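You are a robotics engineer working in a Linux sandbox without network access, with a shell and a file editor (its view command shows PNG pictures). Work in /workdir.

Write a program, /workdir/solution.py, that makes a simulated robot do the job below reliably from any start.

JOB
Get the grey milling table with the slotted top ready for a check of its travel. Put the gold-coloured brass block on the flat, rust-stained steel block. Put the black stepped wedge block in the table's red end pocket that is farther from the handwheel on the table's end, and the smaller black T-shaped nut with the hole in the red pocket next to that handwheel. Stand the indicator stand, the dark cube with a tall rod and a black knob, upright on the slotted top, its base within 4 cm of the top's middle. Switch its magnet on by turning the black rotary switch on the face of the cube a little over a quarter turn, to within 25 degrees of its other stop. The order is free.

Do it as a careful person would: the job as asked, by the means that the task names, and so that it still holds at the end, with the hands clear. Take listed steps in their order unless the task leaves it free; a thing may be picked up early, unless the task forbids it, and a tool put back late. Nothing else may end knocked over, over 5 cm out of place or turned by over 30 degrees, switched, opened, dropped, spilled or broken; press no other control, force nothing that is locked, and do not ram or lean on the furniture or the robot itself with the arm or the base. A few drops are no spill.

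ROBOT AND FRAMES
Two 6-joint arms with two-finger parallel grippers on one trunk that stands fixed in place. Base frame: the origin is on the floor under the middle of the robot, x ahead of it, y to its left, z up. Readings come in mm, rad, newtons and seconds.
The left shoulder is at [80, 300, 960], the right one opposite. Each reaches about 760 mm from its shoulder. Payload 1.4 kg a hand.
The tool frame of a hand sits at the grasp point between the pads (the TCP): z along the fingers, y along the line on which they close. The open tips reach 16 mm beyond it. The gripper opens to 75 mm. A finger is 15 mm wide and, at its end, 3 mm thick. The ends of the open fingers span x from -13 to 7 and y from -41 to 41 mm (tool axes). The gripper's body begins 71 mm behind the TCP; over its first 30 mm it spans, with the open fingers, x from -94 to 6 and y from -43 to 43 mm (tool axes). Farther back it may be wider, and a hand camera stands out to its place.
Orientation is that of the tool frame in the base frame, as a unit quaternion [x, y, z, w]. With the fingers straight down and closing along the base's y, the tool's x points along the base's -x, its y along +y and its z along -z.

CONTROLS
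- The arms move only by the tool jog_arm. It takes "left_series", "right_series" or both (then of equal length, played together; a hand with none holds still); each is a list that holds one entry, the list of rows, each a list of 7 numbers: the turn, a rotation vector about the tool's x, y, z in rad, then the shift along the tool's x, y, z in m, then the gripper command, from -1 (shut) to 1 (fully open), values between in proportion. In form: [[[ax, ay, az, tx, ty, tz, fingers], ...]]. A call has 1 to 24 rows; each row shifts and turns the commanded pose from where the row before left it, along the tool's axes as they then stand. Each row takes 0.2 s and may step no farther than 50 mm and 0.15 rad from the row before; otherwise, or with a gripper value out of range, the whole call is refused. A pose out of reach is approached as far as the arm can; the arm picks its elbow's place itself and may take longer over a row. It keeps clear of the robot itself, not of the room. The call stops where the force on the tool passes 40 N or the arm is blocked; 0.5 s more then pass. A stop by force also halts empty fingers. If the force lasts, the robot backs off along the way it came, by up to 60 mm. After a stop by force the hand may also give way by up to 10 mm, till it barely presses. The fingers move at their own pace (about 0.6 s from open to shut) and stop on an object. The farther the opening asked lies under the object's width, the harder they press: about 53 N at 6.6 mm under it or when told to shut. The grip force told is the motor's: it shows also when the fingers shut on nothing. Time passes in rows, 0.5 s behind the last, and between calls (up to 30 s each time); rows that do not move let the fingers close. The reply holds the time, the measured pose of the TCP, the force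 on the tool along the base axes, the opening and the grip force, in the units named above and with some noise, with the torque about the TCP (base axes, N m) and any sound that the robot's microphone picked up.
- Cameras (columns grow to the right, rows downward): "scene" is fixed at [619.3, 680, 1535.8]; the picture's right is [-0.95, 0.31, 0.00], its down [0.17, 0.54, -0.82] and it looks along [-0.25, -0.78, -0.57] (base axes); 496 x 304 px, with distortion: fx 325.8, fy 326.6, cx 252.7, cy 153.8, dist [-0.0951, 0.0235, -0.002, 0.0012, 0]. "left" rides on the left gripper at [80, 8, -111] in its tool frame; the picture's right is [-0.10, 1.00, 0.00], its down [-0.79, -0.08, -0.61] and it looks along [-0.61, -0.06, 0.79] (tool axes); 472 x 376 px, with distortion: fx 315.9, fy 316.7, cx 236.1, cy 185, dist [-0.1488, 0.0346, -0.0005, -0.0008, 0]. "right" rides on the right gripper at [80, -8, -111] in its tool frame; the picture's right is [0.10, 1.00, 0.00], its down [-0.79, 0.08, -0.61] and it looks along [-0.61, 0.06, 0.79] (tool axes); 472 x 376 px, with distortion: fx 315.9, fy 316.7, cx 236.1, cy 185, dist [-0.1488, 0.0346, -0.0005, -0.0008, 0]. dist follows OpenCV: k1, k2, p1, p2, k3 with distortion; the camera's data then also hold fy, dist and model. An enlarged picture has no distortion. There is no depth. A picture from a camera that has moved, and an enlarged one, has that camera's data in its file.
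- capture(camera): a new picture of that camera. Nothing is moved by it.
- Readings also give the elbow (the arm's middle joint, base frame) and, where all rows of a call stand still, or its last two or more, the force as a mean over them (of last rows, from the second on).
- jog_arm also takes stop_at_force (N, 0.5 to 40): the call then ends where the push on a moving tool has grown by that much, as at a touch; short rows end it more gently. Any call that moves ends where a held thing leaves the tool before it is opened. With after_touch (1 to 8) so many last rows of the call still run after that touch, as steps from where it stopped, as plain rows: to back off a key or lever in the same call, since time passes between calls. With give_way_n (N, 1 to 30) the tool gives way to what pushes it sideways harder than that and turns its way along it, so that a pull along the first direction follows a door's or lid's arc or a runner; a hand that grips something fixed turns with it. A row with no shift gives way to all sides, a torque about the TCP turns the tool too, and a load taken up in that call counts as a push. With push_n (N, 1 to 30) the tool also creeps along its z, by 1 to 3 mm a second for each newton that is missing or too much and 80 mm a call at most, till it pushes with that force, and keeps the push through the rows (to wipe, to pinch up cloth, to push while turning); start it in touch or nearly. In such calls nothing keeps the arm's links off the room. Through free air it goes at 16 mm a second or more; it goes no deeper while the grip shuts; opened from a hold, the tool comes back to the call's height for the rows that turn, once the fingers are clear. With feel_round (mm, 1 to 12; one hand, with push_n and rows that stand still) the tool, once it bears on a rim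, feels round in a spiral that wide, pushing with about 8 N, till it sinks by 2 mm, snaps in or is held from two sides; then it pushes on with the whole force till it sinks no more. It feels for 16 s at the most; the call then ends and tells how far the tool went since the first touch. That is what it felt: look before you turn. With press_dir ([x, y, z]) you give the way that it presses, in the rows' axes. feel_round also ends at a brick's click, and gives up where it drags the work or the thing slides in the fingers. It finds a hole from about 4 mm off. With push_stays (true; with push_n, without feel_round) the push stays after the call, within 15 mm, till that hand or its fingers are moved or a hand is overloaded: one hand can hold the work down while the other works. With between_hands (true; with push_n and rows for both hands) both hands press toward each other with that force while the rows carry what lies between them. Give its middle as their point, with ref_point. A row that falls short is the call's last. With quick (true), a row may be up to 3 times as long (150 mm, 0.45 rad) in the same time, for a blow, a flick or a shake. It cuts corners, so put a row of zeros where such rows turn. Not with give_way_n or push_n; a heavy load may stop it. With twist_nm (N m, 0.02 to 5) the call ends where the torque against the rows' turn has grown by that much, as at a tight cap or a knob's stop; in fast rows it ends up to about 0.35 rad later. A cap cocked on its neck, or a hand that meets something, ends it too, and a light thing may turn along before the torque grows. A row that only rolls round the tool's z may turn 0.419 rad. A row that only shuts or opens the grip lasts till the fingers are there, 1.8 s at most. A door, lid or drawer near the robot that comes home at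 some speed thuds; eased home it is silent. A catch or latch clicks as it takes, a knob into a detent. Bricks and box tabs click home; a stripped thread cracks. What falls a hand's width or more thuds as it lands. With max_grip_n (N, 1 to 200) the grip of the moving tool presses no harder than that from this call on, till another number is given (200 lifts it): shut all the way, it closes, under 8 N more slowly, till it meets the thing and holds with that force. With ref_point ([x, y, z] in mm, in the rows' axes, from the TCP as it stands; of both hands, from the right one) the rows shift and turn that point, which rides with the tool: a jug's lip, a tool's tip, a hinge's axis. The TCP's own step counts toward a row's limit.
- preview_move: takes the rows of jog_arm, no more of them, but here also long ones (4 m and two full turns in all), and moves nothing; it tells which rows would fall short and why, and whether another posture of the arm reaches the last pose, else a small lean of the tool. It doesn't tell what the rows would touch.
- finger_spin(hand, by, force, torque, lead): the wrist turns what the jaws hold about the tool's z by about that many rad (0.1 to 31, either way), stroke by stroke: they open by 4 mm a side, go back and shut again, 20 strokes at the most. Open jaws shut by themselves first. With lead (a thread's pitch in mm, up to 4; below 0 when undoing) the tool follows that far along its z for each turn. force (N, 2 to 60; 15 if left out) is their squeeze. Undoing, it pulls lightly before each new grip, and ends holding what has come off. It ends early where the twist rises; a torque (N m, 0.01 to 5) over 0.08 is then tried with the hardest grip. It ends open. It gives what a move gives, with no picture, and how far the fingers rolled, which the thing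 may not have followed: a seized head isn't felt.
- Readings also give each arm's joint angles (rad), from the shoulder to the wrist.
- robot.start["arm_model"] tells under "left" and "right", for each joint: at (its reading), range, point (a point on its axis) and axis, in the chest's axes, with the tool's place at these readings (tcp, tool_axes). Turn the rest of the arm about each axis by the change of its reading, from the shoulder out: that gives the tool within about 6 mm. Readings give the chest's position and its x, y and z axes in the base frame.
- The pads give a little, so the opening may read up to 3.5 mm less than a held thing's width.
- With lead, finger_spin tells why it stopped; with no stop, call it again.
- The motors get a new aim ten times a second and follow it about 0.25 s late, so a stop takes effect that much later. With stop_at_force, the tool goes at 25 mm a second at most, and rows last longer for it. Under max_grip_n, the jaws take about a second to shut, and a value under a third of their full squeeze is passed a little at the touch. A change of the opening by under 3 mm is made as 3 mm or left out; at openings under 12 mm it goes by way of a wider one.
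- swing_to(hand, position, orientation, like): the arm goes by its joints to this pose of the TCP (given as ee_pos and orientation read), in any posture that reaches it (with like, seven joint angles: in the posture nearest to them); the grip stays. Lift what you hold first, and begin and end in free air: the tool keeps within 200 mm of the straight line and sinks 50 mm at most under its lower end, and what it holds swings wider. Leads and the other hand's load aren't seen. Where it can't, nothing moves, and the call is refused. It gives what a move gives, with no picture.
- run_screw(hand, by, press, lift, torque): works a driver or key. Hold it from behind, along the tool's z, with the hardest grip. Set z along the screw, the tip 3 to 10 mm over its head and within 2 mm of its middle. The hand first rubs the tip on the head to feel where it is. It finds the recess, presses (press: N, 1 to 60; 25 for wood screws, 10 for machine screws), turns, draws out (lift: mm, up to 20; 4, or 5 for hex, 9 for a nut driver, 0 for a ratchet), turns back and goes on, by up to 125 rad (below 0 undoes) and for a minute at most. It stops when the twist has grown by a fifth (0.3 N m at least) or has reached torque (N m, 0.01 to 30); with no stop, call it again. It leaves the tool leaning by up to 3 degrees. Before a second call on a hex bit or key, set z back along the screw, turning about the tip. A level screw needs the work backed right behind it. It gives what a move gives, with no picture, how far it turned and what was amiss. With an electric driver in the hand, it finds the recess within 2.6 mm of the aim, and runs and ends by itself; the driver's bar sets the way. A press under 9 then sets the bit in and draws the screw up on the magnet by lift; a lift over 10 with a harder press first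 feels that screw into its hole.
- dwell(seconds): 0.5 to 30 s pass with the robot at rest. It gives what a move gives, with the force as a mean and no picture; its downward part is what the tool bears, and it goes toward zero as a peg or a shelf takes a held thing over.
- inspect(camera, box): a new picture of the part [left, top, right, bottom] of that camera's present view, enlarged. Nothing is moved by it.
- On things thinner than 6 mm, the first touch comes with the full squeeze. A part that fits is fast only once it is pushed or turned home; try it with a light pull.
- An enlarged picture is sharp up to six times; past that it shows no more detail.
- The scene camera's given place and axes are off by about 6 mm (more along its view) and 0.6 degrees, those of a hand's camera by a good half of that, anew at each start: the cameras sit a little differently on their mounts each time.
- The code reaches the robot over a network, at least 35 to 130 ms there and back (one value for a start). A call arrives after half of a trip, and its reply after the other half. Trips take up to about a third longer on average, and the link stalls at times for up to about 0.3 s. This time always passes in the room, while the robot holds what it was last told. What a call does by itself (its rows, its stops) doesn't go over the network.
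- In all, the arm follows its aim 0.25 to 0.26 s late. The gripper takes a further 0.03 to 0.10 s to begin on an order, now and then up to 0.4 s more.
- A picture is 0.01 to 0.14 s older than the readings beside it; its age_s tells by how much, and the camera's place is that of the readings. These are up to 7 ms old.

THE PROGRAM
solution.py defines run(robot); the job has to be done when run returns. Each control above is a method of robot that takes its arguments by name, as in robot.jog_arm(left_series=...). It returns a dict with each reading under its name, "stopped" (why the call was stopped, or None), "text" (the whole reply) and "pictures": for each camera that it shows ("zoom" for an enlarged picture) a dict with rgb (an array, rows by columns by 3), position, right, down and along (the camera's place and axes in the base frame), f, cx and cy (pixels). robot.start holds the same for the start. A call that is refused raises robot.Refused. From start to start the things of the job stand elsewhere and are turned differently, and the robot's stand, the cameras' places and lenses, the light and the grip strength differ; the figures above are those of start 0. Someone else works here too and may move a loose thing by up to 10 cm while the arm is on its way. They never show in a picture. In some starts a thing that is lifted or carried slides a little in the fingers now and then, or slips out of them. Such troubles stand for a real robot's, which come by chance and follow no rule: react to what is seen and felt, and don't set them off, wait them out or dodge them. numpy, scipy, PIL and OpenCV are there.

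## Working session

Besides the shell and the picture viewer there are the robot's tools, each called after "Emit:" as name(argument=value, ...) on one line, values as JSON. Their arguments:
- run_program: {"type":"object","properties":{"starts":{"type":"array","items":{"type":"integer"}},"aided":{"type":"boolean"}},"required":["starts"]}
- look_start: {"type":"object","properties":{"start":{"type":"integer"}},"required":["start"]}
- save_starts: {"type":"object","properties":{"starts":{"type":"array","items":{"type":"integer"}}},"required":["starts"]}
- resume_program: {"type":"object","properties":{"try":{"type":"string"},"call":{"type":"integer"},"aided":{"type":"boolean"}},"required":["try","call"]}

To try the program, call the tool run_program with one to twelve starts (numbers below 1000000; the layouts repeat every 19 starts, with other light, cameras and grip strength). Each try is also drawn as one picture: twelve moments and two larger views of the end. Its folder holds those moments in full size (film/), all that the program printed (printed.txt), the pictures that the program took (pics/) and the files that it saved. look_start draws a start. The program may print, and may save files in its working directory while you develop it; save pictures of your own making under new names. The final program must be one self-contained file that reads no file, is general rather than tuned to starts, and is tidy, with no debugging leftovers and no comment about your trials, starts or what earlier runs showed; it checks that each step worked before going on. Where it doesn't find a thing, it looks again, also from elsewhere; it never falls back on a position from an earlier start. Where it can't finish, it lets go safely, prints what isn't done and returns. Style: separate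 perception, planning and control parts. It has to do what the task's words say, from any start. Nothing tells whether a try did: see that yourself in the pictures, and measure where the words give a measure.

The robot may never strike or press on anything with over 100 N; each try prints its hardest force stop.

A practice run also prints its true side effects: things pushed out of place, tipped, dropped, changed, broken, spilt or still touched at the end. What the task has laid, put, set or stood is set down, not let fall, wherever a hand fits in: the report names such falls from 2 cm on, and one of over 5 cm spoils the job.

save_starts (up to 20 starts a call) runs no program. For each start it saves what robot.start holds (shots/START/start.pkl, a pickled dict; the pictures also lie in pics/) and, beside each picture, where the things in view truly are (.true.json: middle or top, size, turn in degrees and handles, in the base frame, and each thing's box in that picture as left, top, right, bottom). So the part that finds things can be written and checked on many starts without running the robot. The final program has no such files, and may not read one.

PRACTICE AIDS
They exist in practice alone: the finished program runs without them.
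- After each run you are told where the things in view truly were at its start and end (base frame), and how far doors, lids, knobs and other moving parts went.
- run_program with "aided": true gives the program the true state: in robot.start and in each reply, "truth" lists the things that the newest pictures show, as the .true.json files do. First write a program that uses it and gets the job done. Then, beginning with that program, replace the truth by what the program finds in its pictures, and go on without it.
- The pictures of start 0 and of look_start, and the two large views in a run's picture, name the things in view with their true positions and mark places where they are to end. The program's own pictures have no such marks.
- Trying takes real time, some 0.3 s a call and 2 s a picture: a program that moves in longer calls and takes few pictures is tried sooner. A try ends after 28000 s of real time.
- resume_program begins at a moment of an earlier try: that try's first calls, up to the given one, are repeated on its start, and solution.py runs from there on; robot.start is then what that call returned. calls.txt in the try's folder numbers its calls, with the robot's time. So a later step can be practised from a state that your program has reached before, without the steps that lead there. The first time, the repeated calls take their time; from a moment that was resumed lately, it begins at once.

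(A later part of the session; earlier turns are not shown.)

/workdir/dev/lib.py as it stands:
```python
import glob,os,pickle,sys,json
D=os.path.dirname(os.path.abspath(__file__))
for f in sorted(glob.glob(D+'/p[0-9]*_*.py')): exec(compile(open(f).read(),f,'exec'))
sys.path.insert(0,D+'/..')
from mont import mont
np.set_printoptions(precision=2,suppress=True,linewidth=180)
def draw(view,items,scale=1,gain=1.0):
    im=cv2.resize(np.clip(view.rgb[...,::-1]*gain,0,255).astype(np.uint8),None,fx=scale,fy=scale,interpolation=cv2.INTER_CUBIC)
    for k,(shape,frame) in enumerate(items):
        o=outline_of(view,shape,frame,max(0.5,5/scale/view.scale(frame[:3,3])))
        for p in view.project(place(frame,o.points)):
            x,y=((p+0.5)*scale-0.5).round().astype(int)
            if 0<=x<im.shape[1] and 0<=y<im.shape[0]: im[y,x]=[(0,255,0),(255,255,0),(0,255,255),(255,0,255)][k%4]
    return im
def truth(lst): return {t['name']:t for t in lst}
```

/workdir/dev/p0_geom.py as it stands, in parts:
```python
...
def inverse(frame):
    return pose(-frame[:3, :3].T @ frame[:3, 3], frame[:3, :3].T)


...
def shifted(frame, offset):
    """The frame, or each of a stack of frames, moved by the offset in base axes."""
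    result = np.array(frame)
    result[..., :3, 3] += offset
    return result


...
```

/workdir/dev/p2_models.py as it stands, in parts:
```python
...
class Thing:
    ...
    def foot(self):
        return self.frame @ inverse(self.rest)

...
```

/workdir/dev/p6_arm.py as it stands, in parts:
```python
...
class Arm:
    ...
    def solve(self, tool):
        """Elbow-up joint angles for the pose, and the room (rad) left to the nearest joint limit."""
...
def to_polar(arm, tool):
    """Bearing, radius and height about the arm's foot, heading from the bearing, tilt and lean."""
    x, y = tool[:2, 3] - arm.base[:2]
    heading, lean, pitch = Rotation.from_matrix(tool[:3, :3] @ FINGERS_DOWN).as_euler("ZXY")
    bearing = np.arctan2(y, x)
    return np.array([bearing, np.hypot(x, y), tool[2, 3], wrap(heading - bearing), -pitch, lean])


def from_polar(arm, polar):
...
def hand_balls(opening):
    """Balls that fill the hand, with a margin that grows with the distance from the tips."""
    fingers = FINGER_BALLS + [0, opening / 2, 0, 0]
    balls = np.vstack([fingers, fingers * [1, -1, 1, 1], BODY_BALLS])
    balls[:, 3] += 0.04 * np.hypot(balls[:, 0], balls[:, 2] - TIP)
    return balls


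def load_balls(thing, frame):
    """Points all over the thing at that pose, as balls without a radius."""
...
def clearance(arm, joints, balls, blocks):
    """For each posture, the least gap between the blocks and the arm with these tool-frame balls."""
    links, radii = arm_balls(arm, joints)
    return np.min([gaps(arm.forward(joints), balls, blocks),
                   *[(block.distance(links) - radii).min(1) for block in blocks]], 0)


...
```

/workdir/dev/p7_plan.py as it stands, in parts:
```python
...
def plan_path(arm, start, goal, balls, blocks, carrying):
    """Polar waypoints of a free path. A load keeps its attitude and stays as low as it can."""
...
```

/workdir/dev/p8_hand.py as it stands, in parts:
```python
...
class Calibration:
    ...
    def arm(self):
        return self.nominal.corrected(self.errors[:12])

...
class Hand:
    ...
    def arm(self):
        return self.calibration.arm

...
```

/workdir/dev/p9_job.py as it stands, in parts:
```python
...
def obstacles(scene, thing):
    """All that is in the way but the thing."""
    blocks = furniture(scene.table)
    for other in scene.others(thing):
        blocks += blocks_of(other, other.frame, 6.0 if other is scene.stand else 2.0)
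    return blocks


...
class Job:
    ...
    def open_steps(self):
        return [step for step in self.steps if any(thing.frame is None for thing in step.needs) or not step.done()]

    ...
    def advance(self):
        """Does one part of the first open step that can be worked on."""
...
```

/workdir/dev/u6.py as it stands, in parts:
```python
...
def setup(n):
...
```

View /workdir/runs/008_start6/film.png

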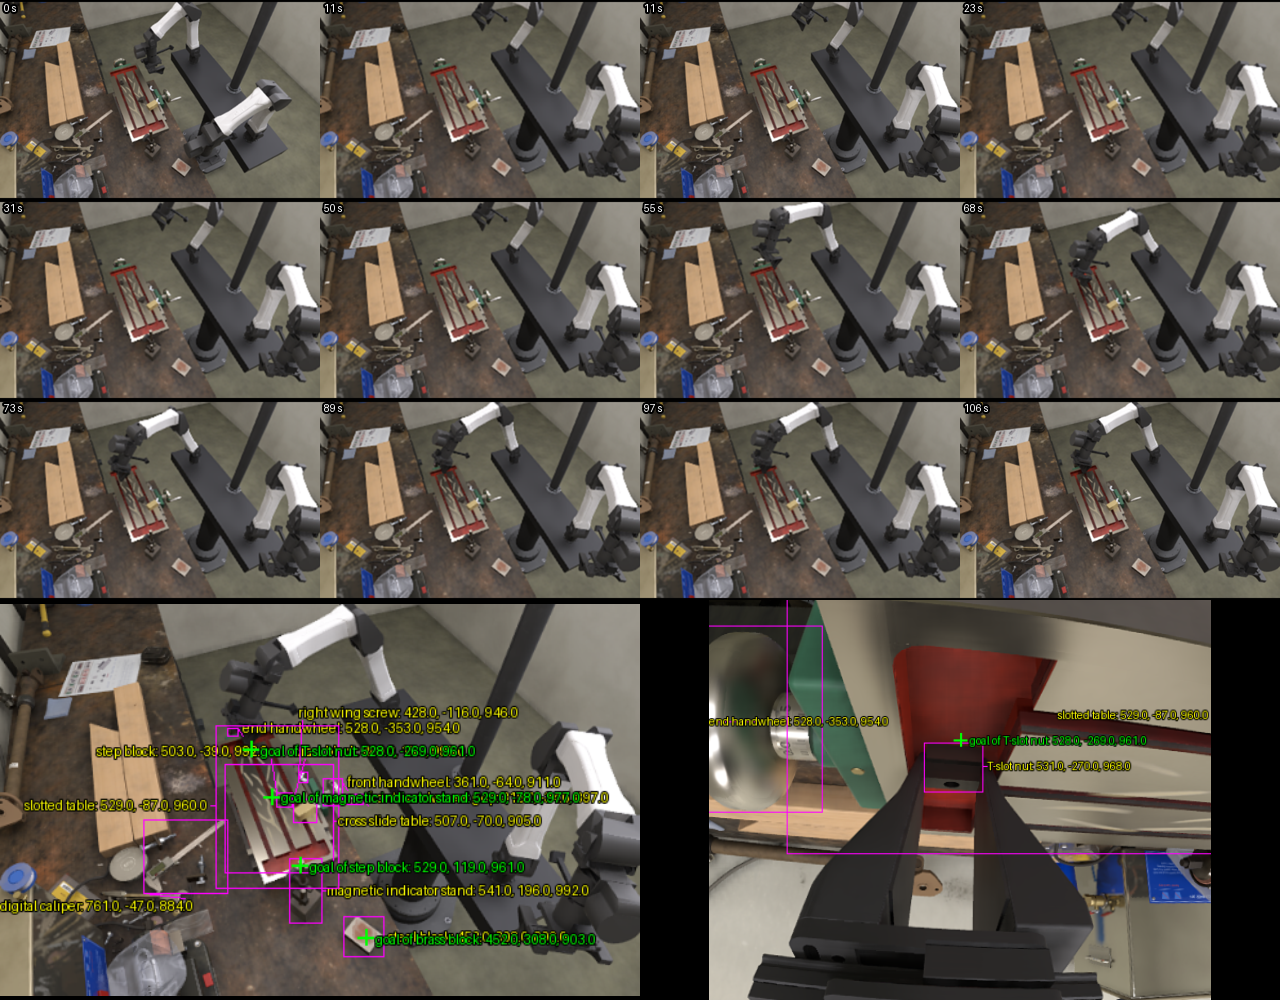

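```bash
cd /workdir/runs/008_start0; cut -c1-200 log.txt | sed -n '8,175p' | grep -v examine
```

```text
[22 152s] survey [('indic', (21.0, 354.0, -97.0, 90)), ('steel', (-99.0, 294.0, -97.0, 90)), ('brass', (-29.0, 95.0, -0.0, 90)), ('wedge', (-28.0, -5.0, 0.0, -88)), ('T-nut', (-29.0, -95.0, 0.0, 91))]
[22 152s] plan T-nut right cost 5.9 width 22 tilt 28 head -10 to [   0. -196.  -16.] 90 goal
[22 152s] == calibrate
[23 157s]     r 20 at [ 487.  -276.1 1054.9] c-r [ 1.6  2.5 -2. ] [0.2 0.2 0.5] lag [0. 0. 0.] F [-4.  -0.5 -3. ] open 75.0
[24 159s] mount [  80.6   -6.1 -111.9]
[24 160s]   camera OK 0.94 435 [4.3 5.7 6.5] [ 1.6  1.2 -1.9] sd [15.1 17.2 17.4] [2.1 3.5 2.9]
[25 163s]     r 5 at [ 450.6 -261.1 1063.3] c-r [-1.  -0.6  1.5] [ 0.1 -1.  -0.3] lag [0. 0. 0.] F [3.7 0.3 2.5] open 75.0
[26 164s]   camera OK 0.94 427 [-0.4  0.2 -1.6] [ 0.1 -0.1  0.2] sd [1.5 1.9 2.4] [0.3 0.4 0.3]
[26 165s] plan T-nut right cost 5.9 width 22 tilt 28 head -10 to [   0. -196.  -16.] 90 goal
[26 165s] == take
[27 167s]     r 5 at [ 485.7 -215.3 1046.2] c-r [ 0.5  0.9 -1.5] [-0.1  0.   0.1] lag [0. 0. 0.] F [-9.6 -2.2 -6.2] open 50.1
[28 169s]   camera OK 0.94 559 [-0.4  0.2  0.1] [-0.1 -0.1  0. ] sd [1.5 1.7 1.8] [0.3 0.3 0.3]
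[28 170s]   thing T-nut 0.87 (0.87) 60 cam [-0.  0.  0.] [-0.  0. -0.] moved [-0.4 -0.5 -0. ] -1 err [-0.4  0.7 -0. ] -0 tilt 0
[29 173s]     r 6 at [ 499.9 -213.9 1013.5] c-r [ 0.7 -0.6 -6.3] [-0.   0.5 -0.4] lag [0. 0. 0.] F [ 1.2 -0.1  2.2] open 50.1
[30 174s]   camera OK 0.92 496 [ 0.5  0.9 -0.6] [-0.  -0.   0.2] sd [1.1 1.2 1.1] [0.2 0.2 0.2]
[30 175s]   thing T-nut 0.72 (0.72) 71 cam [ 0.  -0.  -0.1] [ 0. -0. -0.] moved [ 3.3 -0.4  0.2] 0 err [2.8 0.3 0.2] 0 tilt 0
[31 177s]     r 3 at [ 503.1 -213.7 1009.1] c-r [ 0.8 -1.4 -6.8] [-0.   0.6 -0.2] lag [0. 0. 0.] F [-1.3  0.5  1.5] open 50.1
[32 178s]     r 1 at [ 504.1 -213.8 1002.2] c-r [ 0.4 -2.3 -5.2] [ 0.   0.3 -0.3] lag [ 0.7 -1.1 -5.4] F [2.6 2.3 1.4] open 50.1
[33 179s]     r 1 at [ 504.3 -214.7 1002. ] c-r [-0.1 -2.3 -4.8] [ 0.   0.1 -0.2] lag [ 0.4 -2.1 -5.2] F [0.3 1.1 1.6] open 50.1
[34 181s]     r 1 at [ 504.5 -214.1  999.3] c-r [-0.3 -2.9 -2.1] [-0.2  0.1 -0.3] lag [ 0.4 -2.1 -5.2] F [-1.9  0.4  0.3] open 21.3
[34 181s] == lift
[35 183s]     r 4 at [ 503.8 -216.  1023.5] c-r [ 1.  -1.  -1.7] [-0.2  0.2 -0.3] lag [ 0.4 -2.1 -5.2] F [-6.7 -1.9 -4.1] open 21.3
[35 183s] == set_down
[36 186s]     r 8 at [ 529.7 -315.4 1016.8] c-r [ 0.5 -2.1 -2.2] [0.  0.2 0.1] lag [ 0.4 -2.1 -5.2] F [-4.2  0.5 -3.1] open 21.3
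[37 187s]   camera OK 0.95 258 [-0.2  0.4  0.5] [ 0.1 -0.   0.1] sd [1.6 1.6 1.5] [0.3 0.3 0.3]
[38 189s]     r 1 at [ 530.1 -315.7 1018.7] c-r [ 0.5 -2.1 -2.3] [ 0.3  0.1 -0.2] lag [ 0.7 -2.3 -3.4] F [-1.7  1.4 -0.3] open 21.3
[39 192s]     r 7 at [ 531.1 -315.7  986.4] c-r [-0.5 -2.   1.1] [ 0.1 -0.8 -0.2] lag [ 0.7 -2.3 -3.4] F [ 4.8 -0.4  1.9] open 21.3
[40 194s]     r 1 at [ 529.6 -315.6  986.2] c-r [-0.  -1.8  4.9] [ 0.3 -1.2 -0.2] lag [-0.3 -2.1  0.2] F [ 5.7 -0.4  2.3] open 21.3
[41 195s]     r 1 at [ 530.1 -315.3  988.9] c-r [-0.3 -2.   5.9] [ 0.1 -1.1  0. ] lag [-0.1 -1.9  4. ] F [-0.8  1.  -1.8] open 21.3
[42 197s]     r 1 at [ 530.1 -315.4  989. ] c-r [-0.5 -2.   7.4] [ 0.1 -1.1  0.2] lag [-0.3 -2.   5.5] F [ 1.   1.  -0.7] open 21.3
[43 199s]     r 1 at [ 530.  -316.1  989.8] c-r [-0.6 -1.3  8. ] [-0.1 -1.2 -0.2] lag [-0.5 -2.   7. ] F [-0.1  0.2 -3.1] open 21.3
[44 201s]     r 4 at [ 529.2 -316.3  987.8] c-r [ 0.2 -1.1  4. ] [ 0.  -0.9 -0.1] lag [-0.5 -2.   7. ] F [5.2 0.1 0.8] open 21.3
[45 202s]     r 1 at [ 529.3 -315.4  987.5] c-r [ 0.6 -1.3  2.8] [-0.  -0.9 -0.4] lag [ 0.1 -1.3  5. ] F [-2.8 -0.1 -1.6] open 21.3
[46 204s]     r 1 at [ 529.4 -315.3  987.5] c-r [ 1.  -1.4  1.1] [-0.  -0.8 -0.4] lag [ 0.5 -1.3  3.3] F [-0.8  0.2 -1.9] open 21.3
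[47 205s]     r 1 at [ 529.3 -314.8  987.6] c-r [ 1.4 -1.9 -0.7] [-0.2 -0.7 -0.5] lag [ 0.9 -1.3  1.5] F [ 3.9 -0.9  1.4] open 21.3
[48 207s]     r 1 at [ 530.1 -315.7  987.5] c-r [ 1.1 -1.5 -2.5] [-0.1 -0.5 -0.2] lag [ 1.3 -1.8 -0.3] F [ 0.1 -0.5  0.8] open 21.3
[49 208s]     r 1 at [ 530.5 -314.6  987.7] c-r [ 0.7 -2.6 -2.7] [-0.5 -0.4 -0.2] lag [ 1.3 -1.8 -0.3] F [-0.4  0.5  1.9] open 23.8
[50 211s]     r 3 at [ 530.2 -314.6  988.3] c-r [ 1.  -2.5  9.3] [-0.5 -1.  -0.1] lag [ 1.3 -1.8 -0.3] F [-6.7  0.4 -6.8] open 23.8
[51 215s]     r 6 at [ 528.9 -314.5  990.8] c-r [-12.3  -2.6  47.5] [-0.6 -3.1 -0.2] lag [ 1.3 -1.8 -0.3] F [ -4.4   0.5 -22.5] open 23.9
[52 223s]     r 1 at [ 528.9 -314.8  990.8] c-r [-12.3  -2.2  47.5] [-0.6 -3.1 -0.1] lag [ 1.3 -1.8 -0.3] F [ -2.8  -0.3 -21.6] open 24.1
[53 225s]   camera OK 0.94 235 [ 1.5 -0.5 -2.4] [0.  0.1 0. ] sd [0.8 0.8 0.9] [0.2 0.2 0.2]
[53 226s]   thing T-nut 0.61 (0.81) 59 cam [-0.  0. -0.] [-0. -0. -0.] moved [-1.9  0.3 -0.1] -0 err [ 0.6  0.3 -0.1] -0 tilt 0
[53 227s] plan wedge block right cost 8.6 width 17 tilt 48 head -21 to [-48. 192. -16.] -10 goal
[53 227s] == take
[54 235s]     r 11 at [ 478.  -118.8 1045.6] c-r [-2.5 -1.1  2. ] [ 0.4 -0.6 -0.2] lag [ 1.3 -1.8 -0.3] F [3.7 1.2 1.7] open 45.0
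[55 237s]   camera OK 0.93 586 [-0.1 -0.1 -1.3] [-0.4  0.1  0.1] sd [2.1 2.1 2. ] [0.5 0.4 0.3]
[55 237s]   thing wedge block 0.85 (0.85) 158 cam [-0.3  0.1  0.3] [-0.   0.1 -0. ] moved [-0.4 -0.3 -0.3] 0 err [ 0.1  0.3 -0.3] 0 tilt 0
[56 239s]     r 1 at [ 474.7 -117.8 1047.3] c-r [-2.3 -2.4  1.5] [ 0.4 -0.6  0. ] lag [-1.4 -1.5  1.3] F [5.1 3.9 3.1] open 45.0
[57 242s]     r 6 at [ 495.  -117.8 1024.3] c-r [ 1.2 -1.5 -5.9] [-0.1  0.4  0.2] lag [-1.4 -1.5  1.3] F [-0.4 -0.6  1.6] open 45.0
[58 243s]   camera OK 0.93 511 [-0.5 -0.4 -0.1] [-0.1 -0.   0.2] sd [1.  1.5 1.1] [0.2 0.2 0.2]
[58 244s]   thing wedge block 0.77 (0.77) 108 cam [-0.1  0.2  0.1] [-0.  0. -0.] moved [ 0.9 -1.6 -0.2] -0 err [ 0.9 -1.2 -0.5] 0 tilt 0
[59 246s]     r 3 at [ 496.5 -119.1 1019.4] c-r [ 0.6 -1.7 -6.2] [-0.   0.4 -0.1] lag [-1.4 -1.5  1.3] F [0.1 1.4 2.2] open 45.0
[60 247s]     r 1 at [ 497.1 -119.3 1009. ] c-r [ 1.5 -1.8 -1.7] [ 0.   0.1 -0.1] lag [ 0.2 -1.7 -4.7] F [-2.4 -1.3  0.3] open 45.0
[61 248s]     r 1 at [ 498.7 -118.7 1011.3] c-r [ 1.  -2.4 -1.7] [-0.1  0.  -0.1] lag [ 1.2 -1.8 -2.3] F [-5.4 -1.8 -1.9] open 45.0
[62 248s]     r 1 at [ 498.8 -119.1 1011.4] c-r [ 0.7 -2.6 -1.2] [-0.2  0.  -0. ] lag [ 1.  -2.3 -1.8] F [-3.6 -0.8 -1.2] open 45.0
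[63 250s]     r 1 at [ 499.7 -118.9 1012.3] c-r [-0.2 -2.8 -2.2] [-0.1  0.3 -0.4] lag [ 1.  -2.3 -1.8] F [ 0.2  0.1 -0.2] open 16.2
[63 250s] == lift
[64 253s]     r 4 at [ 495.7 -121.6 1027.6] c-r [ 4.1 -0.1  7.1] [ 0.6 -0.9 -0.3] lag [ 1.  -2.3 -1.8] F [-4.2 -2.4 -3.6] open 16.2
[65 255s]     r 1 at [ 497.1 -120.2 1032.8] c-r [5.1 0.3 8.3] [ 0.8 -1.5 -0.5] lag [ 3.5 -0.5  4.6] F [-2.1 -1.6 -2.2] open 16.2
[66 257s]     r 1 at [ 497.7 -119.4 1035.1] c-r [5.9 0.1 9. ] [ 0.8 -1.8 -0.5] lag [4.8 0.1 7.6] F [ 0.3 -0.4 -1.7] open 16.2
[66 257s] == set_down
[67 288s]     r 19 at [ 483.4   62.1 1032.4] c-r [0.5 3.4 4.9] [ 1.  -0.6  1. ] lag [4.8 0.1 7.6] F [-11.7  -6.5  -7.4] open 16.2
[68 290s]   camera OK 0.95 349 [ 2.2 -1.5 -1.5] [-0.5 -0.1 -0.3] sd [2.4 1.7 2. ] [0.4 0.4 0.3]
[69 294s]     r 1 at [ 478.    66.7 1032.5] c-r [-0.2  3.1  4.4] [ 1.1 -0.9  0.9] lag [-1.3  4.4  7. ] F [-11.3  -6.3  -6.6] open 16.2
[70 295s]     r 1 at [ 478.4   66.4 1032.7] c-r [0.3 2.4 1.9] [ 1.1 -0.8  0.7] lag [-0.4  3.4  4.9] F [1.4 1.2 0.1] open 16.2
[71 297s]     r 1 at [ 478.    65.8 1027.4] c-r [1.3 2.1 4.9] [ 1.3 -1.1  0.4] lag [0.2 2.6 2.5] F [2.7 1.  0.7] open 16.2
[72 298s]     r 1 at [ 479.2   66.3 1027.3] c-r [1.  1.2 7. ] [ 1.3 -1.2  0.3] lag [1.1 2.2 4.5] F [3.4 1.6 0.8] open 16.2
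[73 302s]     r 7 at [479.8  67.7 998. ] c-r [ 0.4 -0.1  7.2] [ 1.2 -1.   0.2] lag [1.1 2.2 4.5] F [8.3 4.9 2.9] open 16.2
[74 304s]     r 1 at [480.4  66.3 998.3] c-r [-0.7 -0.5  9.1] [ 1.2 -0.9  0.2] lag [0.6 0.4 6.6] F [6.5 3.3 1.8] open 16.2
[75 306s]     r 1 at [480.3  66.4 998.4] c-r [-1.5 -1.4 11. ] [ 1.1 -0.9  0. ] lag [-0.4 -0.3  8.6] F [4.4 3.  0.4] open 16.2
[76 307s]     r 1 at [479.3  64.6 998.9] c-r [-1.5 -0.4 12.5] [ 1.2 -1.1  0. ] lag [-1.3 -1.2 10.5] F [11.2  6.5  2. ] open 16.2
[77 310s]     r 1 at [478.1  64.7 998.4] c-r [-0.5  0.2 14.5] [ 1.3 -1.4  0.1] lag [-1.5 -0.5 12.1] F [ 1.1  1.2 -2.3] open 16.2
[78 313s]     r 4 at [477.8  64.8 998. ] c-r [-0.2  0.1  8.8] [ 1.2 -1.1  0.1] lag [-1.5 -0.5 12.1] F [6.  3.6 2.3] open 16.2
[79 314s]     r 1 at [478.5  66.  997.4] c-r [ 0.2 -0.6  7.7] [ 1.1 -0.8  0.1] lag [-0.4 -0.   9.9] F [-0.2  0.2 -1.3] open 16.2
[80 316s]     r 1 at [480.3  65.1 997.7] c-r [-1.1 -0.1  5.7] [ 0.8 -0.4  0.3] lag [ 0.1 -0.5  8.2] F [5.3 4.5 1.9] open 16.2
[81 318s]     r 1 at [479.   64.5 997.5] c-r [-0.7  0.7  3.9] [ 0.8 -0.1  0.2] lag [-0.8 -0.2  6.2] F [ 2.5  1.9 -0.2] open 16.2
[82 320s]     r 1 at [478.5  65.  997.3] c-r [-0.1  1.   2.3] [0.6 0.1 0.2] lag [-0.7  0.5  4.4] F [-4.3 -2.3 -2.8] open 16.2
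[83 322s]     r 1 at [478.8  64.9 998.7] c-r [-0.4  1.1  0.9] [0.6 0.2 0.1] lag [-0.7  0.5  4.4] F [-4.8 -1.9 -2.5] open 22.4
[84 323s]     r 3 at [ 479.6   66.  1016.1] c-r [-1.2 -0.  -4. ] [0.2 0.6 0.2] lag [-0.7  0.5  4.4] F [-10.8  -5.4  -5. ] open 22.4
[85 325s]     r 6 at [ 474.9   45.5 1036.3] c-r [-0.6 -3.1  9.3] [ 0.9 -1.   0.3] lag [-0.7  0.5  4.4] F [-3.  -0.5 -3.8] open 22.4
[86 327s]     r 1 at [ 474.9   45.6 1037.3] c-r [-0.6 -3.2  8.3] [ 0.9 -1.   0.1] lag [-0.7  0.5  4.4] F [ 2.1  2.2 -0.7] open 45.2
[87 328s]   camera OK 0.96 313 [-0.9  1.4 -0.4] [0.  0.  0.1] sd [0.8 0.8 0.8] [0.2 0.2 0.2]
[87 329s]   thing wedge block 0.71 (0.84) 131 cam [-0.  0.  0.] [-0. -0. -0.] moved [-1.3  0.7  0. ] -1 err [0.2 0.7 0. ] -1 tilt 0
[87 329s] plan brass block left cost 5.2 width 25 tilt 48 head 36 to [-98.8 294.  -77.5] -0 goal
[87 329s] == calibrate
[89 341s]     r 31 at [ 191.4 -483.  1055.2] c-r [-3.2 -0.8 -1.7] [ 0.4  0.2 -0.6] lag [-0.7  0.5  4.4] F [ 3.  -0.9  1.4] open 75.0
[91 349s]     l 26 at [ 469.8   88.9 1067.6] c-r [-0.1 -2.9 -2.9] [ 0.1  0.3 -0.4] lag [0. 0. 0.] F [-7.8  3.5 -7.2] open 75.0
[92 351s] mount [  79.5    8.6 -109.7]
[92 351s]   camera OK 0.97 560 [7.5 6.1 5.5] [ 2.1 -0.6 -0.5] sd [15.6 17.5 18.3] [2.4 3.3 2.9]
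[93 355s]     l 7 at [ 469.7   51.1 1073.9] c-r [ 0.9 -2.3 -2.1] [ 0.2 -0.   0.1] lag [0. 0. 0.] F [-2.2  3.1 -1.6] open 75.0
[94 357s]   camera OK 0.98 395 [-0.2 -0.3 -0.4] [ 0.1  0.1 -0.3] sd [1.6 1.8 1.9] [0.4 0.4 0.3]
[94 357s] plan brass block left cost 5.2 width 25 tilt 45 head 36 to [-98.8 294.  -77.5] -0 goal
[94 357s] == take
[95 361s]     l 6 at [ 476.8  -21.7 1040.8] c-r [ 1.6 -2.7 -3.7] [ 0.2 -0.   0.2] lag [0. 0. 0.] F [-4.9  6.3 -2.9] open 53.0
[96 362s]   camera OK 0.97 515 [ 0.2 -0.2 -0.9] [ 0.2 -0.1 -0.1] sd [1.9 1.6 1.9] [0.3 0.3 0.3]
[96 363s]   thing brass block 0.69 (0.69) 85 cam [-0.1 -0.   0.1] [-0.  0. -0.] moved [-1.3 -0.6 -0.1] -0 err [-1.5  0.3 -0.6] -0 tilt 0
[97 364s]     l 1 at [ 476.3  -25.4 1036.8] c-r [ 0.7 -2.  -2.4] [-0.1 -0.   0.1] lag [ 0.  -2.4 -2.6] F [-6.8  8.3 -4.9] open 53.0
[98 366s]     l 6 at [ 496.9  -27.2 1010.4] c-r [ 2.7 -0.4 -7.6] [ 0.2  0.7 -0.3] lag [ 0.  -2.4 -2.6] F [-2.   1.6  0.3] open 53.0
[99 368s]   camera OK 0.96 513 [-0.5 -1.2 -0.8] [-0.1 -0.1 -0.2] sd [1.  1.1 1. ] [0.2 0.2 0.2]
[99 368s]   thing brass block 0.76 (0.76) 50 cam [-0. -0.  0.] [0. 0. 0.] moved [ 1.5  0.5 -0. ] -0 err [-0.1  0.8 -0.7] -0 tilt 0
[100 370s]     l 3 at [ 498.5  -27.3 1004.9] c-r [ 2.6  0.4 -7.2] [ 0.4  0.6 -0.2] lag [ 0.  -2.4 -2.6] F [-0.1 -0.6  1.8] open 53.0
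[101 371s]     l 1 at [500.7 -25.9 999.9] c-r [ 2.6  1.2 -5.9] [ 0.6  0.7 -0.1] lag [ 2.1 -0.2 -6.3] F [-7.3  8.1 -4.4] open 53.0
[102 372s]     l 1 at [500.8 -25.2 997.8] c-r [ 2.8  1.7 -3.5] [ 0.5  0.5 -0.1] lag [ 2.5  0.9 -6. ] F [-5.1  4.6 -2.1] open 53.0
[103 374s]     l 1 at [502.1 -24.4 999.6] c-r [ 1.8  1.4 -3.3] [ 0.3  0.3 -0.2] lag [ 2.8  1.5 -4. ] F [-6.4  7.3 -3.9] open 53.0
[104 375s]     l 1 at [501.9 -24.4 999.8] c-r [ 1.2  1.3 -2.9] [ 0.2  0.1 -0.2] lag [ 2.   1.4 -3.4] F [-3.6  3.3 -1.9] open 53.0
[105 377s]     l 1 at [503.1 -26.2 998.4] c-r [-0.   3.1 -1.5] [0.4 0.5 0.1] lag [ 2.   1.4 -3.4] F [ 2.9 -3.1  2.2] open 24.7
[105 377s] == lift
[106 380s]     l 4 at [ 496.2  -20.3 1010.1] c-r [ 7.7 -2.7 11.4] [-1.1 -2.   0.5] lag [ 2.   1.4 -3.4] F [-7.2  6.4 -6.6] open 24.7
[107 382s]     l 1 at [ 498.5  -23.1 1012.7] c-r [10.  -3.2 15.1] [-1.6 -3.2  0.8] lag [ 6.6 -1.9  3. ] F [-6.7  6.6 -6.8] open 24.7
[108 384s]     l 1 at [ 503.4  -24.9 1016. ] c-r [ 7.9 -2.5 18.2] [-1.5 -3.3  0.8] lag [ 9.3 -3.   9.4] F [-4.5  4.  -4.9] open 24.7
[109 385s]     l 1 at [ 503.   -25.1 1023.5] c-r [ 7.1 -2.  17.1] [-1.5 -3.   0.8] lag [ 8.2 -2.6 15.8] F [ 2.6 -2.7  0.6] open 24.7
[109 385s] == set_down
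[109 400s] FAILURE Failure there is no free path
[109 400s] == recover
[110 424s]     l 1 at [ 507.1  -26.3 1027.2] c-r [ 2.9 -0.8 13.3] [-1.  -1.7  0.4] lag [ 8.2 -2.6 15.8] F [ 1.7 -1.2  0. ] open 34.7
[111 427s]     l 6 at [ 488.3  -26.2 1075.3] c-r [-0.8 -0.9  1.8] [ 0.2 -0.3  0.4] lag [ 8.2 -2.6 15.8] F [-6.6  8.5 -6.6] open 34.7
[113 435s]     l 31 at [ 199.6  486.1 1066.4] c-r [-2.3 -4.3 -2. ] [-0.3 -0.  -0.2] lag [ 8.2 -2.6 15.8] F [2.3 1.  1.2] open 74.8
[124 455s] survey [('indic', (21.0, 356.0, -97.0, -90)), ('steel', (-99.0, 294.0, -98.0, 90)), ('brass', (-28.0, 95.0, -0.0, 89)), ('wedge', (-50.0, 192.0, -16.0, -10)), ('T-nut', (-2.0, -197.0, -16.0
[124 456s] plan brass block left cost 5.2 width 25 tilt 45 head 36 to [-98.9 293.6 -77.9] -0 goal
[124 456s] == take
[126 463s]     l 31 at [ 485.1  -24.6 1057.1] c-r [ 1.7 -2.2 -4.4] [ 0.4 -0.1  0.3] lag [ 8.2 -2.6 15.8] F [-6.1  6.9 -4.6] open 52.6
[127 465s]   camera OK 0.97 489 [0.  0.6 0.4] [ 0.1  0.  -0. ] sd [0.9 1.1 1. ] [0.2 0.2 0.2]
[127 466s]   thing brass block 0.68 (0.68) 85 cam [-0.  0.  0.] [-0.  0. -0.] moved [-1.5 -0.8 -0. ] -0 err [-1.4  0.2 -0.6] 0 tilt 0
[128 468s]     l 1 at [ 479.3  -25.7 1051.6] c-r [-0.4 -2.2 -5.3] [ 0.6  0.3 -0.2] lag [ 1.8 -3.3  9.4] F [-5.5  5.5 -3.7] open 52.6
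[129 469s]     l 1 at [ 476.4  -25.2 1045.5] c-r [ 0.7 -1.9 -5.6] [ 0.4  0.6 -0.1] lag [ 0.  -2.5  3. ] F [-3.2  5.4 -2.7] open 52.6
[130 469s]     l 1 at [ 477.1  -25.  1041.3] c-r [ 0.6 -1.7 -7.7] [ 0.3  0.8 -0.2] lag [ 0.6 -2.  -3.4] F [ 0.8 -0.8  2.4] open 52.6
[131 470s]     l 1 at [ 476.8  -25.2 1033.4] c-r [ 1.  -1.2 -3.1] [-0.   0.2  0. ] lag [ 0.6 -1.7 -6.8] F [ 4.6 -7.5  3.9] open 52.6
[132 472s]     l 6 at [ 497.3  -26.2 1006.9] c-r [ 3.2 -0.6 -8.4] [0.6 0.5 0. ] lag [ 0.6 -1.7 -6.8] F [-2.4  0.1  2.7] open 52.6
[133 474s]   camera OK 0.96 502 [-0.5 -0.8 -0.3] [ 0.  -0.1 -0. ] sd [1.  1.1 1. ] [0.2 0.2 0.2]
[133 474s]   thing brass block 0.79 (0.79) 50 cam [-0. -0.  0.] [0. 0. 0.] moved [ 1.3  0.6 -0. ] -0 err [-0.1  0.8 -0.6] 0 tilt 0
[134 476s]     l 3 at [ 498.3  -26.2 1000.4] c-r [ 3.4  0.  -6.8] [ 0.5  0.5 -0.1] lag [ 0.6 -1.7 -6.8] F [ 0.1 -0.8  1.7] open 52.6
[135 477s]     l 1 at [500.2 -25.  998.7] c-r [ 3.8  0.2 -5.2] [ 0.5  0.2 -0.1] lag [ 2.9 -0.3 -6.8] F [-4.6  4.3 -2.3] open 52.6
[136 478s]     l 1 at [501.3 -25.8 998.4] c-r [ 3.3  1.5 -3.5] [ 0.7 -0.  -0.2] lag [ 3.6  0.1 -5.5] F [-5.4  4.5 -2.9] open 52.6
[137 480s]     l 1 at [502.4 -26.  998.4] c-r [ 2.1  2.7 -2. ] [ 0.8 -0.   0. ] lag [ 3.4  1.2 -3.9] F [ 1.  -2.   0.9] open 52.6
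[138 481s]     l 1 at [502.5 -25.8 998.6] c-r [ 1.   3.8 -0.7] [ 1.  -0.1  0.2] lag [ 2.4  2.4 -2.4] F [ 3.2 -4.8  2.2] open 52.6
[139 483s]     l 1 at [502.1 -25.6 998.9] c-r [ 1.4  3.6 -0.9] [0.8 0.2 0.2] lag [ 2.4  2.4 -2.4] F [ 4.5 -5.1  3.3] open 24.7
[139 483s] == lift
[140 485s]     l 4 at [ 497.2  -19.  1009.4] c-r [ 7.7 -3.1 12. ] [-1.2 -2.   0.2] lag [ 2.4  2.4 -2.4] F [-6.6  4.9 -6.5] open 24.7
[141 487s]     l 1 at [ 499.9  -21.9 1013. ] c-r [ 9.2 -4.5 14.7] [-1.9 -3.   0.4] lag [ 6.6 -2.   4. ] F [-9.   8.5 -8.5] open 24.7
[142 488s]     l 1 at [ 503.4  -25.1 1015.1] c-r [ 7.8 -3.4 18.9] [-1.9 -3.1  0.5] lag [ 8.7 -4.  10.4] F [-1.5  1.  -3.5] open 24.7
[143 490s]     l 1 at [ 503.3  -26.3 1021.5] c-r [ 7.2 -1.7 18.9] [-1.6 -2.9  0.8] lag [ 8.  -3.5 16.8] F [ 6.8 -7.5  1.8] open 24.7
[143 490s] == set_down
[143 504s] FAILURE Failure there is no free path
[143 504s] == recover
[144 523s]     l 1 at [ 506.6  -29.3 1026.2] c-r [ 3.9  1.3 14.1] [-0.8 -1.8  0.6] lag [ 8.  -3.5 16.8] F [-4.7  4.2 -4. ] open 34.7
[145 526s]     l 6 at [ 488.9  -26.2 1070.4] c-r [-1.1 -1.3  6.4] [-0.1 -0.6  0.5] lag [ 8.  -3.5 16.8] F [-4.3  6.  -5.4] open 34.7
[147 534s]     l 31 at [ 198.4  484.3 1066.1] c-r [-1.3 -3.4 -0.8] [-0.2 -0.  -0. ] lag [ 8.  -3.5 16.8] F [ 0.5  1.9 -0.3] open 74.8
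[158 554s] survey [('indic', (21.0, 354.0, -98.0, 90)), ('steel', (-99.0, 293.0, -98.0, 90)), ('brass', (-27.0, 93.0, -0.0, 88)), ('wedge', (-50.0, 193.0, -16.0, -10)), ('T-nut', (-2.0, -197.0, -16.0,
[158 555s] plan brass block left cost 5.2 width 25 tilt 45 head 35 to [-99.  293.3 -78.4] -0 goal
[158 555s] == take
[160 567s]     l 31 at [ 486.4  -26.2 1056.5] c-r [ 1.6 -2.4 -2.8] [ 0.3 -0.1  0.3] lag [ 8.  -3.5 16.8] F [-4.9  6.8 -4.5] open 52.6
[161 569s]   camera OK 0.97 496 [0.4 0.3 0.2] [-0.   0.1  0. ] sd [0.9 1.  0.9] [0.2 0.2 0.2]
[161 569s]   thing brass block 0.66 (0.66) 85 cam [0. 0. 0.] [-0.  0. -0.] moved [-1.3 -0.9 -0. ] -0 err [-1.9 -0.4 -0.6] 0 tilt 0
[162 571s]     l 1 at [ 478.3  -27.5 1048.7] c-r [ 2.  -1.8 -1.3] [0.6 0.  0.4] lag [ 1.6 -3.5 10.4] F [-5.7  8.3 -5.3] open 52.6
[163 572s]     l 1 at [ 477.4  -26.6 1045.3] c-r [ 3.2 -1.2 -4.3] [0.5 0.2 0.2] lag [ 1.9 -2.1  4. ] F [-7.3  9.  -5.2] open 52.6
[164 574s]     l 1 at [ 479.5  -25.6 1039.2] c-r [ 2.1 -1.6 -4.6] [ 0.3  0.2 -0. ] lag [ 2.9 -1.4 -2.4] F [-4.8  4.8 -2.4] open 52.6
[165 576s]     l 6 at [ 500.   -27.3 1010.7] c-r [ 4.2 -0.7 -7.6] [ 0.4  0.4 -0.1] lag [ 2.9 -1.4 -2.4] F [-1.3  0.9  0.3] open 52.6
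```

```bash
cd /workdir/runs/008_start0; ls | grep -v '^[dz][0-9]'; sed -n '30,34p' calls.txt | cut -c1-400; cd ../008_start9; grep -v -E '^\[[0-9]+ [0-9]+s\]     |examine|camera OK' log.txt | cut -c1-200 | head -70
```

```text
calls.txt
film
film.png
log.txt
pics
printed.txt
solution.py
table.pkl
30 87.6 s capture
31 90.1 s jog_arm
32 91.0 s jog_arm
33 91.7 s jog_arm
34 92.9 s jog_arm
[8 34s] table [ 575.8 -183.8  975.2] 0.3
[24 118s] survey [('indic', (38.0, 339.0, -97.0, 37)), ('steel', (-124.0, 283.0, -97.0, 98)), ('brass', (24.0, 135.0, -0.0, 65)), ('wedge', (25.0, -67.0, 0.0, -107)), ('T-nut', (22.0, -143.0, 0.0, 18)
[24 118s] plan T-nut right cost 5.6 width 18 tilt 39 head 21 to [  -0. -196.  -16.] 0 goal
[24 118s] == calibrate
[26 128s] mount [  79.    -8.3 -110.4]
[28 134s] plan T-nut right cost 5.8 width 18 tilt 42 head 21 to [  -0. -196.  -16.] 0 goal
[28 134s] == take
[30 141s]   thing T-nut 0.87 (0.87) 74 cam [ 0.   0.  -0.1] [-0. -0. -0.] moved [-1.6 -0.9  0. ] -0 err [-1.8 -0.6  0. ] 0 tilt 0
[33 148s]   thing T-nut 0.87 (0.87) 92 cam [ 0.  0. -0.] [-0. -0. -0.] moved [-0.7 -0.3  0. ] -0 err [-2.5 -1.   0.1] 0 tilt 0
[37 153s] == lift
[39 158s] == set_down
[58 193s]   thing T-nut 0.44 (0.95) 74 cam [ 0. -0. -0.] [ 0. -0.  0.] moved [ 1.6 -1.7  0.1] -1 err [-1.4 -0.7  0.1] 0 tilt 0
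[58 194s] FAILURE Failure the T-nut is not where it was
[58 194s] == recover
[88 291s] survey [('indic', (35.0, 338.0, -97.0, 39)), ('steel', (-125.0, 282.0, -98.0, 98)), ('brass', (24.0, 135.0, -0.0, 65)), ('wedge', (25.0, -67.0, 0.0, -108)), ('T-nut', (235.0, 108.0, -97.0, 1
[88 291s] plan T-nut none 100
[88 291s] plan wedge block right cost 9.2 width 17 tilt 54 head -24 to [-25. 192. -16.] -90 goal
[88 291s] == take
[90 301s]   thing wedge block 0.81 (0.81) 107 cam [-0.1  0.1  0.1] [0. 0. 0.] moved [-0.4  0.2 -0.1] 0 err [-0.8 -0.4 -0.1] 1 tilt 0
[93 309s]   thing wedge block 0.89 (0.89) 66 cam [-0.   0.1  0. ] [-0.  0. -0.] moved [ 0.2 -1.7  0. ] 2 err [-0.6 -2.1 -0.1] 2 tilt 0
[99 319s] == lift
[101 325s] == set_down
[120 384s]   thing wedge block 0.54 (0.89) 129 cam [ 0.  0. -0.] [-0. -0. -0.] moved [-0.2  1.1  0.1] 0 err [-0.2 -0.9  0.1] 0 tilt 0
[120 385s] plan T-nut none 100
[120 385s] plan brass block left cost 5.9 width 25 tilt 57 head 8 to [-124.7  282.5  -78. ] -7 goal
[120 385s] == calibrate
[125 410s] mount [  83.7    9.9 -116.6]
[127 417s] plan T-nut none 100
[127 417s] plan brass block left cost 6.0 width 25 tilt 57 head 8 to [-124.7  282.5  -78. ] 8 goal
[127 417s] == take
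[129 425s]   thing brass block 0.79 (0.79) 40 cam [-0. -0.  0.] [ 0.  0. -0.] moved [-1.2  1.1 -0. ] -1 err [-1.6  0.2 -1. ] -1 tilt 0
[132 432s]   thing brass block 0.90 (0.90) 37 cam [-0.  0.  0.] [-0. -0. -0.] moved [ 0.5 -0.7 -0.2] 0 err [-1.  -0.5 -1.2] -0 tilt 0
[138 443s] == lift
[143 454s] == set_down
[143 468s] FAILURE Failure there is no free path
[143 468s] == recover
[180 763s] survey [('indic', (38.0, 339.0, -97.0, 38)), ('steel', (-125.0, 282.0, -99.0, 98)), ('brass', (23.0, 135.0, -0.0, 66)), ('wedge', (220.0, 95.0, -85.0, -101)), ('T-nut', (235.0, 108.0, -97.0
[180 763s] plan T-nut none 100
[180 763s] plan wedge block none 80
[180 764s] plan brass block left cost 6.1 width 25 tilt 57 head 9 to [-125.1  282.3  -78.6] 8 goal
[180 764s] == take
[183 779s]   thing brass block 0.82 (0.82) 41 cam [ 0. -0. -0.] [ 0. -0.  0.] moved [-1.5  0.6  0.1] -0 err [-1.7  0.4 -0.7] -1 tilt 0
[188 789s]   thing brass block 0.90 (0.90) 36 cam [-0.  0.  0.] [-0. -0. -0.] moved [ 0.7 -0.2 -0.5] -0 err [-1.   0.2 -1.2] -1 tilt 0
[191 796s] == lift
[196 807s] == set_down
[196 821s] FAILURE Failure there is no free path
[196 821s] == recover
[233 1118s] survey [('indic', (38.0, 339.0, -97.0, 38)), ('steel', (-126.0, 282.0, -99.0, 98)), ('brass', (22.0, 135.0, -0.0, 68)), ('wedge', (220.0, 95.0, -84.0, -101)), ('T-nut', None)]
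[233 1118s] end
```

```bash
cd /workdir/dev; cat > u10.py <<'E'
from u6 import *
def check(job):
    sc=job.scene; out=[]
    def bring(thing,l):
        h=l.hand; arm=h.arm
        start=shifted(thing.foot@l.grasp.tool,Z*25); goal=shifted(l.placement.foot,Z*l.placement.lift)@l.grasp.tool
        balls=np.vstack([hand_balls(l.grasp.grip.width),load_balls(thing,inverse(l.grasp.tool)@thing.rest)])
        t=time.time()
        try: w=plan_path(arm,start,goal,balls,obstacles(sc,thing),True); out.append('%s:%d/%.1fs'%(thing.name[:3],len(w),time.time()-t))
        except Failure:
            a,b=to_polar(arm,start),to_polar(arm,goal); out.append('%s:FAIL'%thing.name[:3])
            print(a,b); P=from_polar(arm,np.linspace(a,b,12)); j,r=arm.solve(P); print(r); print(clearance(arm,j,balls,obstacles(sc,thing)))
            for dz in (0,40,80):
                P=shifted(from_polar(arm,np.linspace(a,b,12)),Z*dz); j,r=arm.solve(P); print(dz,r,clearance(arm,j,balls,obstacles(sc,thing)).round())
        thing.frame=l.placement.foot@thing.rest
    job.bring=bring; job.switch_on=lambda:setattr(sc,'switch_turned',2)
    while job.open_steps() and len(out)<12: job.advance()
    return out
for n in map(int,sys.argv[1:]): print(n,*check(setup(n)),flush=True)
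E
python3 u10.py 0 9
```

```text
[  -0.65  545.26 1020.51    0.65    0.79    0.  ] [ -0.32 390.25 943.51  -1.25   0.79   0.  ]
[0.21 0.37 0.47 0.54 0.6  0.63 0.66 0.67 0.67 0.66 0.63 0.47]
[ 24.99  17.99  11.     2.86 -13.15  -8.02 -10.04  -7.97  -4.2    9.44  12.85   9.99]
0 [0.21 0.37 0.47 0.54 0.6  0.63 0.66 0.67 0.67 0.66 0.63 0.47] [ 25.  18.  11.   3. -13.  -8. -10.  -8.  -4.   9.  13.  10.]
40 [-0.02  0.25  0.37  0.46  0.52  0.56  0.58  0.6   0.6   0.58  0.49  0.31] [40. 40. 40. 28. 21. 14.  7.  0.  9. 10. 28. 20.]
80 [-0.21 -0.02  0.24  0.34  0.42  0.46  0.49  0.51  0.51  0.49  0.33  0.15] [40. 40. 40. 40. 40. 40. 40. 40. 36. 40. 40. 40.]
[  -0.14  495.36 1086.96   -0.73    1.48    0.  ] [  -0.74  635.5  1183.96   -0.13    1.48    0.  ]
[0.53 0.61 0.68 0.66 0.63 0.6  0.56 0.52 0.48 0.43 0.37 0.31]
[ 25.01  33.83  40.    14.91  -6.97  -7.11 -15.93 -10.26  -1.44   7.38  16.2   25.01]
0 [0.53 0.61 0.68 0.66 0.63 0.6  0.56 0.52 0.48 0.43 0.37 0.31] [ 25.  34.  40.  15.  -7.  -7. -16. -10.  -1.   7.  16.  25.]
40 [0.53 0.61 0.62 0.59 0.55 0.52 0.48 0.43 0.38 0.32 0.24 0.14] [40. 40. 40. 15.  3. 12. 21. 30. 39. 40. 40. 40.]
80 [ 0.53  0.56  0.53  0.5   0.46  0.42  0.37  0.31  0.24  0.15 -0.01 -0.12] [40. 40. 40. 38. 40. 40. 40. 40. 40. 40. 40. 40.]
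0 T-n:2/0.1s wed:3/8.8s bra:FAIL ind:FAIL
[   0.13  539.81 1030.89   -0.44    0.99    0.  ] [   0.57  602.88 1023.89   -0.57    0.99    0.  ]
[0.5  0.48 0.46 0.44 0.42 0.39 0.37 0.34 0.31 0.28 0.25 0.22]
[25.09 24.45 23.81 23.18 22.54 21.9  21.27  1.5  -7.   -7.64 -4.41 18.03]
0 [0.5  0.48 0.46 0.44 0.42 0.39 0.37 0.34 0.31 0.28 0.25 0.22] [25. 24. 24. 23. 23. 22. 21.  1. -7. -8. -4. 18.]
40 [ 0.41  0.38  0.36  0.34  0.31  0.29  0.26  0.22  0.18  0.14  0.08 -0.01] [40. 40. 40. 40. 40. 40. 40. 34. 33. 32. 32. 37.]
80 [ 0.28  0.26  0.23  0.19  0.16  0.11  0.05 -0.01 -0.05 -0.09 -0.13 -0.17] [40. 40. 40. 40. 40. 40. 40. 40. 40. 40. 40. 40.]
[  -0.56  632.26 1019.13    0.12    0.99    0.  ] [ -0.44 434.5  942.13  -1.01   0.99   0.  ]
[0.23 0.35 0.43 0.49 0.54 0.58 0.62 0.64 0.66 0.67 0.67 0.61]
[20.02  2.91 -5.04 -9.72 -8.85 -4.55 -6.58 -8.02 -2.92  9.12 24.18 23.02]
0 [0.23 0.35 0.43 0.49 0.54 0.58 0.62 0.64 0.66 0.67 0.67 0.61] [ 20.   3.  -5. -10.  -9.  -5.  -7.  -8.  -3.   9.  24.  23.]
40 [0.06 0.24 0.34 0.41 0.47 0.52 0.55 0.58 0.6  0.61 0.62 0.61] [40. 40. 35. 28. 21. 14. 16. 16.  9.  9. 24. 40.]
80 [-0.14  0.03  0.21  0.31  0.38  0.43  0.47  0.5   0.52  0.54  0.54  0.54] [40. 40. 40. 40. 40. 40. 40. 40. 40. 40. 40. 40.]
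[  -0.24  570.84 1087.04    0.75    1.66    0.  ] [  -0.74  687.4  1184.04   -0.3     1.66   -0.  ]
[0.54 0.62 0.61 0.6  0.58 0.56 0.53 0.49 0.44 0.37 0.29 0.18]
[ 24.96  23.95  10.03  -5.84  -8.78 -15.96 -15.86 -10.32  -1.51   7.31  16.13  24.95]
0 [0.54 0.62 0.61 0.6  0.58 0.56 0.53 0.49 0.44 0.37 0.29 0.18] [ 25.  24.  10.  -6.  -9. -16. -16. -10.  -2.   7.  16.  25.]
40 [ 0.54  0.57  0.55  0.54  0.52  0.49  0.45  0.41  0.35  0.27  0.16 -0.03] [40. 40. 10. -5.  3. -1.  5. 16. 38. 40. 40. 40.]
80 [ 0.51  0.5   0.48  0.46  0.43  0.4   0.35  0.3   0.22  0.09 -0.07 -0.22] [40. 40. 32. 24. 28. 36. 40. 40. 40. 40. 40. 40.]
9 T-n:2/0.1s wed:FAIL bra:FAIL ind:FAIL
```

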